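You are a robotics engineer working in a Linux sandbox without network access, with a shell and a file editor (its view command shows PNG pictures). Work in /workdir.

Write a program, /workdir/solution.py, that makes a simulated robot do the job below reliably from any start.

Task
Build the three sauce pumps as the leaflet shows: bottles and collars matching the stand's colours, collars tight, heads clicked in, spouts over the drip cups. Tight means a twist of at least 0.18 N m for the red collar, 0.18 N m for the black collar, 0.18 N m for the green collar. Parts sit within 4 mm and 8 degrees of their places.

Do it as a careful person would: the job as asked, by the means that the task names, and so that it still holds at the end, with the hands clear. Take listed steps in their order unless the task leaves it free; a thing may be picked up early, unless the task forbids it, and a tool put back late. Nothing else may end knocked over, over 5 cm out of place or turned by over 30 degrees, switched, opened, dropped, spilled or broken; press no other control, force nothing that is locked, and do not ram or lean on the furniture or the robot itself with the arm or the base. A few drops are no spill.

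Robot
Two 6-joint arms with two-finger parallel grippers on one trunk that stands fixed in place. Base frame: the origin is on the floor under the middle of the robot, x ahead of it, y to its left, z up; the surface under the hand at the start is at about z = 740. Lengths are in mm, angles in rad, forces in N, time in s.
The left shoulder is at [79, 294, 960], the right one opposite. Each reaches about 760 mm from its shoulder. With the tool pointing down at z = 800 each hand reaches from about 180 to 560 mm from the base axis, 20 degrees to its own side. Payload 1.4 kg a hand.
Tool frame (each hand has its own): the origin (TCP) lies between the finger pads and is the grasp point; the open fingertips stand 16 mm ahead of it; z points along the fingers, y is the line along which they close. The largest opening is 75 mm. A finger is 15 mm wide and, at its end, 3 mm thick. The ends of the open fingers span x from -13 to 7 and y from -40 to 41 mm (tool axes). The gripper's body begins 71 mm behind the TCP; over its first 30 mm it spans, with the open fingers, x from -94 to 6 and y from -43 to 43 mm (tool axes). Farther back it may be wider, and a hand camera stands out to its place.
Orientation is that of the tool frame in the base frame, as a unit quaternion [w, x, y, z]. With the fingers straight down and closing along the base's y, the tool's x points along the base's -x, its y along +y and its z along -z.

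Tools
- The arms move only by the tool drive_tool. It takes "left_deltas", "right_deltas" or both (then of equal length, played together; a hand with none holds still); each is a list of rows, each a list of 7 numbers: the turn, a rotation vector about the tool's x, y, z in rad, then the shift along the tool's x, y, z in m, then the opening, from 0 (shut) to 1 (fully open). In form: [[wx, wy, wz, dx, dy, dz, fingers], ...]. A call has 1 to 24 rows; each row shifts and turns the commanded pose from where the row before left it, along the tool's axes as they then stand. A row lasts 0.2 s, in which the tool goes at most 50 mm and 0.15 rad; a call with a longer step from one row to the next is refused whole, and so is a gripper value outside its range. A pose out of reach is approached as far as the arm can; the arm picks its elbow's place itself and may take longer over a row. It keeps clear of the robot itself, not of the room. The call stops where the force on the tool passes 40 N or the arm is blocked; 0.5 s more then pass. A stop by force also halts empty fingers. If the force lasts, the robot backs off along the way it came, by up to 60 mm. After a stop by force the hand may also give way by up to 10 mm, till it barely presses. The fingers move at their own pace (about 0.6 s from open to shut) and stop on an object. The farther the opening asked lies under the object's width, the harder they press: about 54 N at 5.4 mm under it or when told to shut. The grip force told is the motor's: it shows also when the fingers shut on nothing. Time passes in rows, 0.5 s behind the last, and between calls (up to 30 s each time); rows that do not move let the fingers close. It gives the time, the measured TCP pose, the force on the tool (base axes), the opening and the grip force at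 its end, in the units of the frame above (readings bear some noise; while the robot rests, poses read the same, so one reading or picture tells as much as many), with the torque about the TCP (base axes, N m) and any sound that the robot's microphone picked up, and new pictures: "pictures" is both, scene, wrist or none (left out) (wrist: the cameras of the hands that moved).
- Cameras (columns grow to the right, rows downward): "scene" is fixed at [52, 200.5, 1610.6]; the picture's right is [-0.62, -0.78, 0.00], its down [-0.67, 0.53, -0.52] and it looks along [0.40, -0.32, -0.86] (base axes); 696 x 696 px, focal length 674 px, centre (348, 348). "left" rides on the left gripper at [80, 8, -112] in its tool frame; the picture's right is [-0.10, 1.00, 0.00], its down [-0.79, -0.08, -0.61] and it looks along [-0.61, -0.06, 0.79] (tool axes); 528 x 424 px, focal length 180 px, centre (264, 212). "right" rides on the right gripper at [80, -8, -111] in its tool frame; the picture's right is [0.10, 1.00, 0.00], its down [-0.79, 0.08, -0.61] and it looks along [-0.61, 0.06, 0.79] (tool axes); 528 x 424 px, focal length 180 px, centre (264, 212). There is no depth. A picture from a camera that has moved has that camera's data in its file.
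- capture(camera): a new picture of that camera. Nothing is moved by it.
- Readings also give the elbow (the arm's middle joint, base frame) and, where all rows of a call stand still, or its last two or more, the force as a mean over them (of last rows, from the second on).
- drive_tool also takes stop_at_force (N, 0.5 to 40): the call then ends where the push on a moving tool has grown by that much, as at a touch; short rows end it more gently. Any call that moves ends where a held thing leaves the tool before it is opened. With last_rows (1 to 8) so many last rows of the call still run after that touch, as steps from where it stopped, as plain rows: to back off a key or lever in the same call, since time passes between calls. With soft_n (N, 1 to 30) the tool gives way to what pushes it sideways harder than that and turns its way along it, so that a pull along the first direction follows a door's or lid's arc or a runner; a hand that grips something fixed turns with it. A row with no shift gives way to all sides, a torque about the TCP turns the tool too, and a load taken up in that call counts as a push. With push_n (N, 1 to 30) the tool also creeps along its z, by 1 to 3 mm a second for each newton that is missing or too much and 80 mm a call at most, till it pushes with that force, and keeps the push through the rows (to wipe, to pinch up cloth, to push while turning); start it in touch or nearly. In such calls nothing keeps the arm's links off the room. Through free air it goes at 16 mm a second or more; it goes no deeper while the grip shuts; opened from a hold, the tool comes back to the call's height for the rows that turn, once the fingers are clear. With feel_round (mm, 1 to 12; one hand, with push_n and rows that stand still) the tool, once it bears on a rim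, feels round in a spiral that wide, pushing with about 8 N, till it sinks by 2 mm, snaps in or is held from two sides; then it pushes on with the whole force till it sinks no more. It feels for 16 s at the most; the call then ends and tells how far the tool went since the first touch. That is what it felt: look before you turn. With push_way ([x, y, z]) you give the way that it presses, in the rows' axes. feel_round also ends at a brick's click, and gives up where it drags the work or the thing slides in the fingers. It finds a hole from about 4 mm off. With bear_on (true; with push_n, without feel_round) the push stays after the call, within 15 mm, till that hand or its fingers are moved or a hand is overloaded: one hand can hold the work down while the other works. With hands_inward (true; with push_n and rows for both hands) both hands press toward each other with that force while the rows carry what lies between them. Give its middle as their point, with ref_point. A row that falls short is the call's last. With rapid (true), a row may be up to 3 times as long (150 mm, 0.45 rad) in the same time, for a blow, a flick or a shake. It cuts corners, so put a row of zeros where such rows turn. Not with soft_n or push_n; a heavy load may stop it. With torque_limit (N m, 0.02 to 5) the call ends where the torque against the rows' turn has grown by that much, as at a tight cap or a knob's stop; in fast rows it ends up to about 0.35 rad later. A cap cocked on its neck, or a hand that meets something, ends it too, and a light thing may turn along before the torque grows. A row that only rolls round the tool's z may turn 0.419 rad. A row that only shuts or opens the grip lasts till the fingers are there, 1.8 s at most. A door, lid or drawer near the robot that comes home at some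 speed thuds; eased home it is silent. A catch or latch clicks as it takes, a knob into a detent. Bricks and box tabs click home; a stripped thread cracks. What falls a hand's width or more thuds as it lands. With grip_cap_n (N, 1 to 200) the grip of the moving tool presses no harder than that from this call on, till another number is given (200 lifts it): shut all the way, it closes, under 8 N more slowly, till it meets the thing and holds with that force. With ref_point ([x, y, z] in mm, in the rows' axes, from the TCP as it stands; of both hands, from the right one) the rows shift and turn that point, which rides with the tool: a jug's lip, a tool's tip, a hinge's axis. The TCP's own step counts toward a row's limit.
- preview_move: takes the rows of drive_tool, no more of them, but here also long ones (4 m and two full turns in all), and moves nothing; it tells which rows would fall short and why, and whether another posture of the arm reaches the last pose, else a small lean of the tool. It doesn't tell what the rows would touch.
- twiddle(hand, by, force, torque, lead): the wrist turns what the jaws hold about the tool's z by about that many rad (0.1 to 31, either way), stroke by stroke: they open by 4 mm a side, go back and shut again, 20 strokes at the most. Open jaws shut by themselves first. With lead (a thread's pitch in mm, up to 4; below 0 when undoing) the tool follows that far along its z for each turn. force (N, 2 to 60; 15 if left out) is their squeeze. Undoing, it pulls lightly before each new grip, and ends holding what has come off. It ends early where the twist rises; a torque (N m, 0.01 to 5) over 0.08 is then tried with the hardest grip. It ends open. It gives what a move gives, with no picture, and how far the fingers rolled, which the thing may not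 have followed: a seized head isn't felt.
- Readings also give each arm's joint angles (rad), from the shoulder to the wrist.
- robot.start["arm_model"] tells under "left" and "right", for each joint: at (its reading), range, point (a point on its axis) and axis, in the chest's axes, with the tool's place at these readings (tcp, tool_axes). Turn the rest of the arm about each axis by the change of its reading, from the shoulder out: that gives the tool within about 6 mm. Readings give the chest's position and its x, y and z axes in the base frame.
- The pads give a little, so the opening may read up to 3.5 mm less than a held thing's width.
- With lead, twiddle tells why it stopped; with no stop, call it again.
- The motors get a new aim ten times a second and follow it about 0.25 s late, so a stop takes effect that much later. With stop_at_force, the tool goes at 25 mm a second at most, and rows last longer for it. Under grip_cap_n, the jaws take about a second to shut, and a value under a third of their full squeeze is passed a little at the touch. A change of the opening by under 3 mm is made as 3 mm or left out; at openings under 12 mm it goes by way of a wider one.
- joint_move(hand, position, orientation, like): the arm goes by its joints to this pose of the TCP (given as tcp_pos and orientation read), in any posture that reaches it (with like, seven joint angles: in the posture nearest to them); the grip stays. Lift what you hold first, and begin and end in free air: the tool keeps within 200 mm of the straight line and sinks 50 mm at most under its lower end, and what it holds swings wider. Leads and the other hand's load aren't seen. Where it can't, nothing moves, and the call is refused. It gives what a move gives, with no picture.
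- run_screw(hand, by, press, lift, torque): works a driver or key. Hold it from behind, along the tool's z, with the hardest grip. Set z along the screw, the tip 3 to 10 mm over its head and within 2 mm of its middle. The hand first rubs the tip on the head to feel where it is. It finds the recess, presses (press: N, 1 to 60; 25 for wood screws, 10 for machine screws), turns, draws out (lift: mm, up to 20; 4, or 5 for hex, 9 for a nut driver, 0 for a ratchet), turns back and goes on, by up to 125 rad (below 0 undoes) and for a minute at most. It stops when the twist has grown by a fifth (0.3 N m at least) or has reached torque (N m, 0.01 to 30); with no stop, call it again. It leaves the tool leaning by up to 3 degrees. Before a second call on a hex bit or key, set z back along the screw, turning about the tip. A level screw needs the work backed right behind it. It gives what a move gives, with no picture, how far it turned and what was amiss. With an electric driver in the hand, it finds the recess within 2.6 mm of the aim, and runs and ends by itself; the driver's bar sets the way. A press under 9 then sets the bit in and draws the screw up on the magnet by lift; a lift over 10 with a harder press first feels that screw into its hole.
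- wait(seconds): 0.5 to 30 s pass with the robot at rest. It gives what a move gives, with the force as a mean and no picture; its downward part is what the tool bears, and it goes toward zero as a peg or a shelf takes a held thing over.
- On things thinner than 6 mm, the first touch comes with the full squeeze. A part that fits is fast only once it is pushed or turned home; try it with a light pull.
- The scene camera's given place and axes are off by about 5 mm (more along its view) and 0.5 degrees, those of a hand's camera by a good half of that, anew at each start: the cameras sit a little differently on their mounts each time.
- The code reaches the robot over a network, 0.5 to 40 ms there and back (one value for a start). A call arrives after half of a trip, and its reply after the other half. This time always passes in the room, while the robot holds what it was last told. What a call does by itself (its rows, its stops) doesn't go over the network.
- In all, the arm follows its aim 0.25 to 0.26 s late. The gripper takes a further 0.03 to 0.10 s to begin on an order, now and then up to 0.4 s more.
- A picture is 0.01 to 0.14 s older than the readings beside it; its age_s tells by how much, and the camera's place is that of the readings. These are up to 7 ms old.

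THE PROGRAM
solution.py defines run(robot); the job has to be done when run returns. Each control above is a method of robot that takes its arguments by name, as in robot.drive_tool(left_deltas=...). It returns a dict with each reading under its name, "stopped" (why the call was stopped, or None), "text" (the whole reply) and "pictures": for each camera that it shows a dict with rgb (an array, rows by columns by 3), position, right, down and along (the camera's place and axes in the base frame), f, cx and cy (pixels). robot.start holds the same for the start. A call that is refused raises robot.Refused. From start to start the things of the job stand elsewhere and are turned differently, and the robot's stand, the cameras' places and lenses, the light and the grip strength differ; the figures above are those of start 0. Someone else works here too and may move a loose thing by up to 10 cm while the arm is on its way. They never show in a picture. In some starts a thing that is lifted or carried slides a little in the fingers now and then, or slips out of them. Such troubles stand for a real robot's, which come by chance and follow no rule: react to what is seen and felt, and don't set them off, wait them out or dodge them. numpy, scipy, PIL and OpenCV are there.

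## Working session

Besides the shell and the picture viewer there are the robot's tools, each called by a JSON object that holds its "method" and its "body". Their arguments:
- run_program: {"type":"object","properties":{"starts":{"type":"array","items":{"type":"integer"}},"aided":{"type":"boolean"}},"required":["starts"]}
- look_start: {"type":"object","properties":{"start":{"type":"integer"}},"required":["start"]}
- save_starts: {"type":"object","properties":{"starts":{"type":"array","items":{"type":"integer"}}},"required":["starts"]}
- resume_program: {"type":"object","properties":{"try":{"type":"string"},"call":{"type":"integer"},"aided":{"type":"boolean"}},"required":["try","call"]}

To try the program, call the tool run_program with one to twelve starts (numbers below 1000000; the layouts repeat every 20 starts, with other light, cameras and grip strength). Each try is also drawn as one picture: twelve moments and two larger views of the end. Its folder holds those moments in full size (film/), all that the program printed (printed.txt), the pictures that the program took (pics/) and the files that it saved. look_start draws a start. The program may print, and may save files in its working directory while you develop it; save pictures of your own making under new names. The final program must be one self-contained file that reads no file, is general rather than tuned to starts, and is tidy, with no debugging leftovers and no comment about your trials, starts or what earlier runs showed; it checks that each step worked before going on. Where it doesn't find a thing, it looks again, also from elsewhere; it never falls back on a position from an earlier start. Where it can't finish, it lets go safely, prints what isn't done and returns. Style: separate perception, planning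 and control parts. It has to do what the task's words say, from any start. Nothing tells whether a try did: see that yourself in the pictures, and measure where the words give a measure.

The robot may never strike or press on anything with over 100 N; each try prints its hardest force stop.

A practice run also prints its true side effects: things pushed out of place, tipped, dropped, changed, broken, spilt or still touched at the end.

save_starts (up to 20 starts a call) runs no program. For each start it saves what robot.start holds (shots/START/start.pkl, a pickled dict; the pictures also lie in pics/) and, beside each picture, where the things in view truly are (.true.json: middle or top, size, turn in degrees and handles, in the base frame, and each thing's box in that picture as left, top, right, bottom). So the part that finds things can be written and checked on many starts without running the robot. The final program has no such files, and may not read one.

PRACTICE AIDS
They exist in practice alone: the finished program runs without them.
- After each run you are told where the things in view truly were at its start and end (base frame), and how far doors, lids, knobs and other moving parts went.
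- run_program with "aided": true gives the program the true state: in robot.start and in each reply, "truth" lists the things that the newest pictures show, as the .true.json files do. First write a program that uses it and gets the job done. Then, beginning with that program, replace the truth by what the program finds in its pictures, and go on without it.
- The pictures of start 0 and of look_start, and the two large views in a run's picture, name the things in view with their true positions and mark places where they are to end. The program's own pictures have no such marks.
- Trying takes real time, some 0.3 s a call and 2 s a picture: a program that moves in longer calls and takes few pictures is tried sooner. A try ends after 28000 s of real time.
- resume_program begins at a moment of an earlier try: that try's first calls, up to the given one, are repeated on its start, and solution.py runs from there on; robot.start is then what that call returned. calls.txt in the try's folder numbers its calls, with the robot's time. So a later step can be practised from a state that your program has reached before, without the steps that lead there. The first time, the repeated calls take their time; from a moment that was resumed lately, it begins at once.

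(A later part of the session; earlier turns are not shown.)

```bash
cd /workdir; cat src/b_models.py; cat dev/replay.py
```

```text
from a_geometry import *

# ======================================================================================================================
# Models. All poses from here on are in the board's frame: its origin is the middle of the board's top.
# ======================================================================================================================

GREY, BROWN, RED, GREEN, BLACK, YELLOW, WHITE, COIL, PAPER, UNKNOWN = range(10)
COLOURS = {"red": RED, "black": BLACK, "green": GREEN}

BOARD_IN_BASE_Z, TABLE_Z, BOARD_HALF = 750.0, -10.0, np.array([159.2, 359.2])
PLATE_Z, POCKET_X, POCKET_TOP, RING_X = 7.5, 55.3, 43.8, -11.0
STATION_Y = {"red": 80.0, "black": 0.0, "green": -80.0}
HOLDER_YS = (-200.0, -255.0, -310.0)
PEG_X, PEG_TOP, SOCKET_X, SOCKET_TOP, RACK_X, RACK_TOP = 35.4, 12.3, -39.6, 25.2, 125.0, 99.5

CUP_HEIGHT, CUP_RADIUS = 20.0, 22.3
BOTTLE_HALF, BOTTLE_HEIGHT, NECK_RADIUS = 27.4, 104.0, 16.2
TUBE_HEIGHT, TUBE_RADIUS, BORE_RADIUS, FLANGE_Z, FLANGE_TOP = 119.4, 10.4, 7.5, 93.0, 95.0
COLLAR_HEIGHT, COLLAR_RADIUS, COLLAR_HOLE, COLLAR_CEILING = 16.0, 20.5, 11.0, 14.0
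SPRING_HEIGHT, SPRING_RADIUS = 36.0, 6.85
STEM_HEIGHT, STEM_RADIUS, HEAD_HEIGHT, KNOB_RADIUS = 27.0, 4.75, 44.5, 14.0
SPOUT_ROOT, SPOUT_BEND, SPOUT_END = np.array([[0, 0, 38.0], [66, 0, 36.4], [67, 0, 23.4]])
SPOUT_RADIUS = 4.1

LEAFLET_HALF, LEAFLET_LENGTH, LEAFLET_LEAN = 210.0, 300.0, 30 * DEG
MAX_OPENING, FINGERTIP = 75.0, 16.0


def rectangle(x0, x1, y0, y1, z):
    return np.array([[x0, y0, z], [x1, y0, z], [x1, y1, z], [x0, y1, z]], float)


def on_axis(z):
    return np.array([0.0, 0.0, z])


def board_shape():
    (x, y), shape = BOARD_HALF, Shape(BROWN)
    shape.box((-x, -y, TABLE_Z + 2.9), (x, y, 0))
    shape.outline(rectangle(-x, x, -y, y, -1), (54, 120)).outline(rectangle(-x, x, -y, y, TABLE_Z + 2.9), (54, 120))
    return shape.finish()


def stand_shape():
    plate = rectangle(-55.2, 94.7, -124.6, 124.6, PLATE_Z)
    shape = Shape(BROWN).hull(plate * (1, 1, 0), plate - 0.1 * EZ)
    shape.of(GREY).hull(plate - 0.2 * EZ, plate).outline(plate, (22, 36))
    for colour, y in STATION_Y.items():
        outer, inner = (rectangle(POCKET_X - h, POCKET_X + h, y - h, y + h, POCKET_TOP) for h in (31.8, 30.0))
        shape.of(GREY).outline(outer, (8,)).circle((RING_X, y, PLATE_Z + 3), 22, 14)
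        for k in range(4):
            top = np.vstack([outer[[k - 1, k]], inner[[k - 1, k]]])
            shape.hull(top, top * (1, 1, 0)).line(outer[k], (*outer[k, :2], PLATE_Z), 5)
        label = rectangle(-51.7, -37.7, y - 29.7, y + 29.7, PLATE_Z + 0.05)
        shape.of(COLOURS[colour]).hull(label, label - 0.2 * EZ).outline(label, (4, 12))
    return shape.finish()


def holders_shape():
    """The pegs and sockets in which springs and heads may stand."""
    shape = Shape(BROWN)
    for y in HOLDER_YS:
        peg, socket = np.array([[PEG_X, y, 0], [SOCKET_X, y, 0]])
        shape.of(BROWN).rod(peg, peg + PEG_TOP * EZ, 4.3, count=2).circle(peg + PEG_TOP * EZ, 4.3, 6)
        top = socket + SOCKET_TOP * EZ
        shape.rod(socket, top, 9.2, count=4).circle(top, 9.2, 10).circle(socket, 9.2, 8)
        shape.of(BLACK).rod(top - EZ, top + 0.05 * EZ, 5).circle(top, 5, 10)
    return shape.finish()


def rack_shape():
    shape, y = Shape(BROWN), HOLDER_YS[1]
    outer = rectangle(RACK_X - 19.8, RACK_X + 19.8, y - 84.3, y + 84.3, RACK_TOP)
    inner = rectangle(RACK_X - 19.8, RACK_X + 19.8, y - 80.3, y + 80.3, RACK_TOP - 3)
    shape.hull(outer, outer - 3 * EZ).outline(outer, (7, 22)).outline(inner, (7, 22))
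    for side in (slice(0, 2), slice(2, 4)):
        top = np.vstack([outer[side], inner[side]])
        shape.hull(top, top * (1, 1, 0))
        for corner in top:
            shape.line(corner, corner * (1, 1, 0), 12)
    for y in HOLDER_YS:
        hole = np.array([RACK_X - 0.5, y, RACK_TOP])
        shape.of(GREY).rod(hole - EZ, hole + 0.05 * EZ, 10.9).circle(hole, 10.9, 12)
    return shape.finish()


def leaflet_face(u, v):
    """Points of the leaflet's face in its own frame; u runs from -1 to 1 to the right, v from 0 to 1 upward."""
    u, v = np.broadcast_arrays(np.asarray(u, float), np.asarray(v, float))
    length = v * LEAFLET_LENGTH
    return np.stack([length * np.sin(LEAFLET_LEAN), -u * LEAFLET_HALF, length * np.cos(LEAFLET_LEAN) + 5], -1)


def leaflet_shape():
    face = leaflet_face([-1, 1, 1, -1], [0, 0, 1, 1])
    return Shape(PAPER).hull(face, face + EX).outline(face, (60, 44)).finish()


def with_bore(shape, height, radius, count, material=BLACK):
    return shape.circle(on_axis(height), radius, count).of(material).rod(on_axis(height - 1), on_axis(height + 0.05),
                                                                          radius).finish()


def cup_shape():
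    shape = Shape(YELLOW).rod(on_axis(0), on_axis(CUP_HEIGHT), 17.6, CUP_RADIUS, 5)
    return shape.circle(on_axis(CUP_HEIGHT), CUP_RADIUS, 36).circle(on_axis(0), 17.6, 28).finish()


def bottle_shape(material):
    def section(z):
        return [(a * (BOTTLE_HALF - 2.4 * k), b * (BOTTLE_HALF - 2.4 * (1 - k)), z)
                for a, b, k in itertools.product((1, -1), (1, -1), (0, 1))]

    shape, flat = Shape(material), BOTTLE_HALF - 4
    shape.hull(section(0), section(80), circle_points(on_axis(87), EZ, NECK_RADIUS, 8)[0])
    for a, b in itertools.product((flat, -flat), repeat=2):
        shape.rod((a, b, 4), (a, b, 77), 4, count=12, solid=False)
    for z, side in itertools.product((0, 80), (BOTTLE_HALF, -BOTTLE_HALF)):
        shape.line((-flat, side, z), (flat, side, z), 8).line((side, -flat, z), (side, flat, z), 8)
    shape.rod(on_axis(87), on_axis(BOTTLE_HEIGHT), NECK_RADIUS, count=5).circle(on_axis(BOTTLE_HEIGHT), NECK_RADIUS, 24)
    return with_bore(shape, BOTTLE_HEIGHT, 10.75, 20)


def tube_shape():
    shape = Shape(WHITE).rod(on_axis(0), on_axis(58), 4, count=14).circle(on_axis(0), 3.7, 8)
    shape.rod(on_axis(58), on_axis(67), 4, TUBE_RADIUS, 3).rod(on_axis(67), on_axis(FLANGE_Z), TUBE_RADIUS, count=8)
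    shape.rod(on_axis(FLANGE_Z), on_axis(FLANGE_TOP), 16.1)
    shape.circle(on_axis(FLANGE_Z), 16.1, 20).circle(on_axis(FLANGE_TOP), 16.1, 20)
    shape.rod(on_axis(FLANGE_TOP), on_axis(TUBE_HEIGHT), TUBE_RADIUS, count=7)
    return with_bore(shape.circle(on_axis(TUBE_HEIGHT), TUBE_RADIUS, 28), TUBE_HEIGHT, BORE_RADIUS, 24, GREY)


def collar_shape(material):
    shape = Shape(material).rod(on_axis(0), on_axis(COLLAR_HEIGHT), COLLAR_RADIUS, count=4)
    shape.circle(on_axis(15.3), 20.2, 36).circle(on_axis(0.7), 20.2, 28)
    shape.circle(on_axis(0), 17.5, 20).circle(on_axis(COLLAR_HEIGHT), COLLAR_HOLE, 28)
    return shape.hollow([(COLLAR_HOLE, COLLAR_HEIGHT), (19.5, COLLAR_HEIGHT), (20.2, 15.3), (20.2, 0.7), (19.5, 0),
                         (17.5, 0), (COLLAR_HOLE, COLLAR_CEILING)]).finish()


def spring_shape():
    shape = Shape(COIL).rod(on_axis(0), on_axis(SPRING_HEIGHT), SPRING_RADIUS, count=10)
    return shape.circle(on_axis(0.4), SPRING_RADIUS, 24).circle(on_axis(SPRING_HEIGHT - 0.4), SPRING_RADIUS, 24).finish()


def head_shape():
    shape = Shape(WHITE).rod(on_axis(0), on_axis(STEM_HEIGHT), STEM_RADIUS, count=8).circle(on_axis(0.2), 4.3, 8)
    shape.rod(on_axis(STEM_HEIGHT), on_axis(HEAD_HEIGHT), KNOB_RADIUS, count=5)
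    shape.circle(on_axis(STEM_HEIGHT), 13.4, 24).circle(on_axis(HEAD_HEIGHT), 13, 24)
    out, down = SPOUT_BEND - SPOUT_ROOT, SPOUT_END - SPOUT_BEND
    shape.rod(SPOUT_ROOT, SPOUT_BEND + 2 * EX, SPOUT_RADIUS).rod(SPOUT_BEND, SPOUT_END, SPOUT_RADIUS)
    shape.rod(SPOUT_ROOT + 0.25 * out, SPOUT_ROOT + 0.93 * out, SPOUT_RADIUS, count=14, solid=False)
    shape.rod(SPOUT_BEND + 0.3 * down, SPOUT_END, SPOUT_RADIUS, count=3, solid=False)
    return shape.circle(SPOUT_END, SPOUT_RADIUS, 8, down).finish()


class Kind:
    """A kind of part. anchor is the middle of its thickest place and turns its symmetry about z (0: round).

    rests lists the directions of its own frame that point up when it lies still on a level top.
    """

    def __init__(self, name, colour, shape, anchor, turns, rests):
        self.name, self.colour, self.shape, self.anchor, self.turns = name, colour, shape, on_axis(anchor), turns
        self.rests, self.material = unit(rests), shape.solids[0].material
        self.stands = name in ("drip cup", "bottle", "collar")
        self.thickness = max(-solid.distance(self.anchor[None])[0] for solid in shape.solids)
        self.skin = shape.skin(float(np.clip(self.thickness / 2, 4, 9)))
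        self.corners = shape.corners[ConvexHull(shape.corners).vertices]
        step, random = float(np.clip(self.thickness / 3, 2.5, 8)), np.random.default_rng(0)
        grid = np.mgrid[tuple(slice(a - 12, b + 12, step) for a, b in zip(shape.corners.min(0), shape.corners.max(0)))]
        grid = random.permutation(grid.reshape(3, -1).T)
        depth = shape.distance(grid, 12)
        kept = random.random(len(grid)) < np.where(depth < -4, 0.3, 1)
        self.core, self.halo = grid[(depth < -1) & kept][:140], grid[(depth > 3) & (depth < 8)][:100]

    def __str__(self):
        return f"{self.colour} {self.name}".strip()

    def nearest_rest(self, poses):
        """For each pose: the one of rests that is nearest to pointing up, as a direction in the outer frame."""
        azimuth = heading(poses[..., 2, :3])
        if self.turns:
            azimuth = azimuth - wrap(azimuth, 2 * np.pi / self.turns)
        ups = self.rests @ np.swapaxes(poses[..., :3, :3] @ rot_about(EZ, azimuth), -1, -2)
        return np.take_along_axis(ups, ups[..., 2:].argmax(-2)[..., None], -2)[..., 0, :]

    def hover(self, poses):
        """How far above the ground the part's lowest point is."""
        corners = apply(poses, self.corners)
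        return (corners[..., 2] - ground(corners)).min(-1)


def ground(points):
    x, y = points[..., 0], points[..., 1]
    on_board = (np.abs(x) < BOARD_HALF[0]) & (np.abs(y) < BOARD_HALF[1])
    return np.where((x > -55.2) & (x < 94.7) & (np.abs(y) < 124.6), PLATE_Z, np.where(on_board, 0, TABLE_Z))


CUP = Kind("drip cup", "", cup_shape(), CUP_HEIGHT / 2, 0, [EZ, -EZ])
BOTTLES = {colour: Kind("bottle", colour, bottle_shape(material), 44, 4, [EZ, EX])
           for colour, material in COLOURS.items()}
TUBE = Kind("tube", "", tube_shape(), 80, 0, [EZ, (1, 0, 0.13), -EZ])
COLLARS = {colour: Kind("collar", colour, collar_shape(material), COLLAR_HEIGHT / 2, 0, [EZ, EX, -EZ])
           for colour, material in COLOURS.items()}
SPRING = Kind("spring", "", spring_shape(), SPRING_HEIGHT / 2, 0, [EZ, EX, -EZ])
HEAD = Kind("head", "", head_shape(), (STEM_HEIGHT + HEAD_HEIGHT) / 2, 1, [EZ, (-0.15, 1, 0), (-0.15, -1, 0), -EZ])


KIT = [BOTTLES["green"], BOTTLES["red"], BOTTLES["black"], *COLLARS.values()] + 3 * [CUP, TUBE, HEAD, SPRING]


class Part(Body):
    """station names the pump that the part has been put into, and fast tells that it is screwed or clicked home."""

    def __init__(self, kind, pose):
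        super().__init__(kind.shape, pose)
        self.kind, self.skin = kind, kind.skin
        self.station, self.fast = None, False


@dataclass(frozen=True)
class Fitting:
    """How a part goes into a pump.

    Its tip, a height in its own frame, passes the level of the mouth with so much play, and it comes to rest at the
    level of the seat. It may be let go above that by any of the drops. Within the snug distance of its seat it can lie
    in no other way. guides names the parts that lie under it.
    """
    tip: float
    mouth: float
    seat: float
    play: float
    drops: tuple
    snug: float
    guides: tuple = ()


NECK_TOP = PLATE_Z + BOTTLE_HEIGHT
TUBE_TOP = NECK_TOP - FLANGE_Z + TUBE_HEIGHT
SPRING_TOP = TUBE_TOP + 12
IN_RACK = np.array([(RACK_X, y, RACK_TOP - FLANGE_Z) for y in HOLDER_YS])
THREAD_PITCH, NEARLY_TIGHT_LEVEL, TIGHT_LEVEL = 3.0, 101.7, 100.0
CLICKED_LEVEL, SPOUT_HEADING = 124.9, np.pi

# In the leaflet's order.
FITTINGS = {
    "drip cup": Fitting(0, PLATE_Z + 3, PLATE_Z, 2.5, (0, 3, 7), 2.5),
    "bottle": Fitting(0, POCKET_TOP, PLATE_Z, 2.5, (0, 10), 5),
    "tube": Fitting(0, NECK_TOP, NECK_TOP - FLANGE_Z, 3.0, (0, 12, 24), 5, ("bottle",)),
    "collar": Fitting(COLLAR_CEILING, TUBE_TOP, 106.0, 0.6, (1,), 7, ("tube", "bottle")),
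    "spring": Fitting(0, TUBE_TOP, SPRING_TOP - SPRING_HEIGHT, 0.6, (2, 8, 13), 13, ("tube", "collar", "bottle")),
    "head": Fitting(0, SPRING_TOP, 127.0, 0.6, (0,), 12, ("tube", "collar", "bottle", "spring")),
}


# Cuts through a finger from its tip back: z, its front and rear x, and its inner and outer face beyond the half opening.
FINGER_CUTS = np.array([[17.3, 5.0, -4.0, 0.2, 3.4],
                        [-1.0, 5.0, -19.0, 0.3, 5.4],
                        [-36.0, 5.0, -52.0, 2.6, 18.5],
                        [-54.0, 5.0, -84.0, 2.6, 26.3],
                        [-76.0, 6.0, -94.0, 2.6, 27.0]])


def finger_shape(side, cuts=FINGER_CUTS):
    """One finger of the shut hand, in the tool's frame."""
    shape = Shape(BLACK)
    rings = [np.array([(front, side * outer, z), (front, side * inner, z), (rear, side * inner, z),
                       (rear, side * outer, z)]) for z, front, rear, inner, outer in cuts]
    for k, count in enumerate((8, 16, 8)):
        shape.hull(rings[k], rings[k + 1]).line(rings[k][0], rings[k + 1][0], count)
        shape.line(rings[k][2], rings[k + 1][2], count)
    return shape.line(rings[0][2], rings[0][3], 2).of(UNKNOWN).hull(rings[3], rings[4]).finish()


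def palm_shape():
    shape = Shape(UNKNOWN).box((-94, -45, -92), (8, 45, -65)).box((-94, -15, -112), (-70, 15, -90))
    return shape.rod((-44, 0, -90), (-44, 0, -196), 30).finish()


def camera_shape():
    return Shape(UNKNOWN).rod((-16, 0, -122), (80, 0, -122), 11).box((70, -23, -138), (106, 23, -104)).finish()


def link_shape(length, radius):
    return Shape(UNKNOWN).rod(on_axis(-0.8 * radius), on_axis(length + 0.8 * radius), radius).finish()


class Gripper:
    """The hand's solids, and points on their surface for clearance checks."""

    def __init__(self):
        self.fingers, self.palm, self.camera = (finger_shape(1), finger_shape(-1)), palm_shape(), camera_shape()
        fine, coarse = self.fingers[0].skin(4.5), self.fingers[0].skin(11)
        self.finger_skin = np.vstack([fine[fine[:, 2] > -14], coarse[(coarse[:, 2] <= -14) & (coarse[:, 2] > -66)]])
        self.finger_skin[:, 2] = np.minimum(self.finger_skin[:, 2], FINGERTIP)
        self.body_skin = np.vstack([self.palm.skin(20), self.camera.skin(16)])
        self.extremes = self.points(0)[np.unique((self.points(0) @ circle_points(np.zeros(3), EY, 1, 60)[0].T).argmax(0))]
        self.extremes = np.vstack([self.extremes, self.extremes * (1, -1, 1)])

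    def finger_bodies(self, tool, opening):
        return [Body(shape, tool @ shift(side * opening / 2 * EY)) for shape, side in zip(self.fingers, (1, -1))]

    def bodies(self, tool, opening):
        return self.finger_bodies(tool, opening) + [Body(self.palm, tool), Body(self.camera, tool)]

    def finger_points(self, opening):
        one = self.finger_skin + opening / 2 * EY
        return np.vstack([one, one * (1, -1, 1)])

    def points(self, opening):
        return np.vstack([self.finger_points(opening), self.body_skin])

    def distance(self, points, openings, reach, bulk):
        """The distance of points in the tool's frame; the palm and the camera count as thicker by bulk."""
        mirrored = np.c_[points[:, 0], np.abs(points[:, 1]) - openings / 2, points[:, 2]]
        body = np.minimum(self.palm.distance(points, reach + bulk), self.camera.distance(points, reach + bulk))
        return np.minimum(self.fingers[0].distance(mirrored, reach), body - bulk)


GRIPPER = Gripper()
FIXTURE = [Body(make(), np.eye(4)) for make in (board_shape, stand_shape, holders_shape, rack_shape)]
"rebuild located views of earlier runs"
import sys; sys.path[:0]=['/workdir/src','/workdir/dev']
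import dbg,glob,os,re,json,pickle,gzip
from m_job import *
from dv import draw,around,crop
from mont import montage
dbg.P=lambda *a:None
import e_world,f_detect,f_track
for m in (e_world,f_detect,f_track): m.P=lambda *a:None; m.snap=lambda *a,**k:None
def lines(run): return [(int(l[1:5]),' '.join(l.split(']',1)[1].split())) for l in open(f'/workdir/runs/{run}/out.txt') if l.startswith('[')]
def cps(run): return sorted(int(os.path.basename(f)[:-4]) for f in glob.glob(f'/workdir/runs/{run}/cp/*.pkl'))
def job_at(run,call): return dbg.restore(f'/workdir/runs/{run}/cp/{max(c for c in cps(run) if c<=call)}.pkl')
import functools
@functools.cache
def pic_names(run):
    F=sorted((f[:-4] for f in glob.glob(f'/workdir/runs/{run}/pics/*.png') if not os.path.basename(f).startswith('000')),key=lambda f:int(os.path.basename(f).split('_')[0]))
    C=[int(l.split()[0]) for l in open(f'/workdir/runs/{run}/calls.txt') if l.strip().endswith('capture')]
    assert len(F)==len(C),(len(F),len(C)); return dict(zip(C,F))
def picture(run,call,cam):
    f=pic_names(run)[call]; assert cam in f; p=json.load(open(f+'.json')); p['rgb']=cv2.imread(f+'.png')[...,::-1].copy(); return p
def put_arm(job,run,call,arm,opening):
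    p=picture(run,call,arm.name)
    if not hasattr(arm,'nominal'):
        s=int(run.split('start')[1]); st=pickle.load(open(f'/workdir/shots/{s%20}/start.pkl','rb'))
        arm.nominal=inverse(reading_pose(st,arm.name))@picture_pose(st['pictures'][arm.name])
    arm.q=arm.chain.inverse((picture_pose(p)@inverse(arm.nominal))[None])[0][0]; arm.opening=opening
    return p
def view_at(job,run,call,arm,opening,unsure=()):
    p=put_arm(job,run,call,arm,opening); arm.model.wander=None
    return hand_view(job.world,arm,p,unsure)
def dump(obj,path):
    import b_models as m
    K=dbg.kinds()
    class Pk(pickle.Pickler):
        def persistent_id(s,o):
            if isinstance(o,m.Kind): return ('k',str(o))
            if isinstance(o,m.Shape):
                for n,k in K.items():
                    if k.shape is o: return ('s',n)
                for n,k in enumerate([*m.GRIPPER.fingers,m.GRIPPER.palm,m.GRIPPER.camera]):
                    if k is o: return ('g',n)
    with gzip.open(path,'wb',compresslevel=1) as f: Pk(f).dump((obj,0))
load=dbg.restore
```

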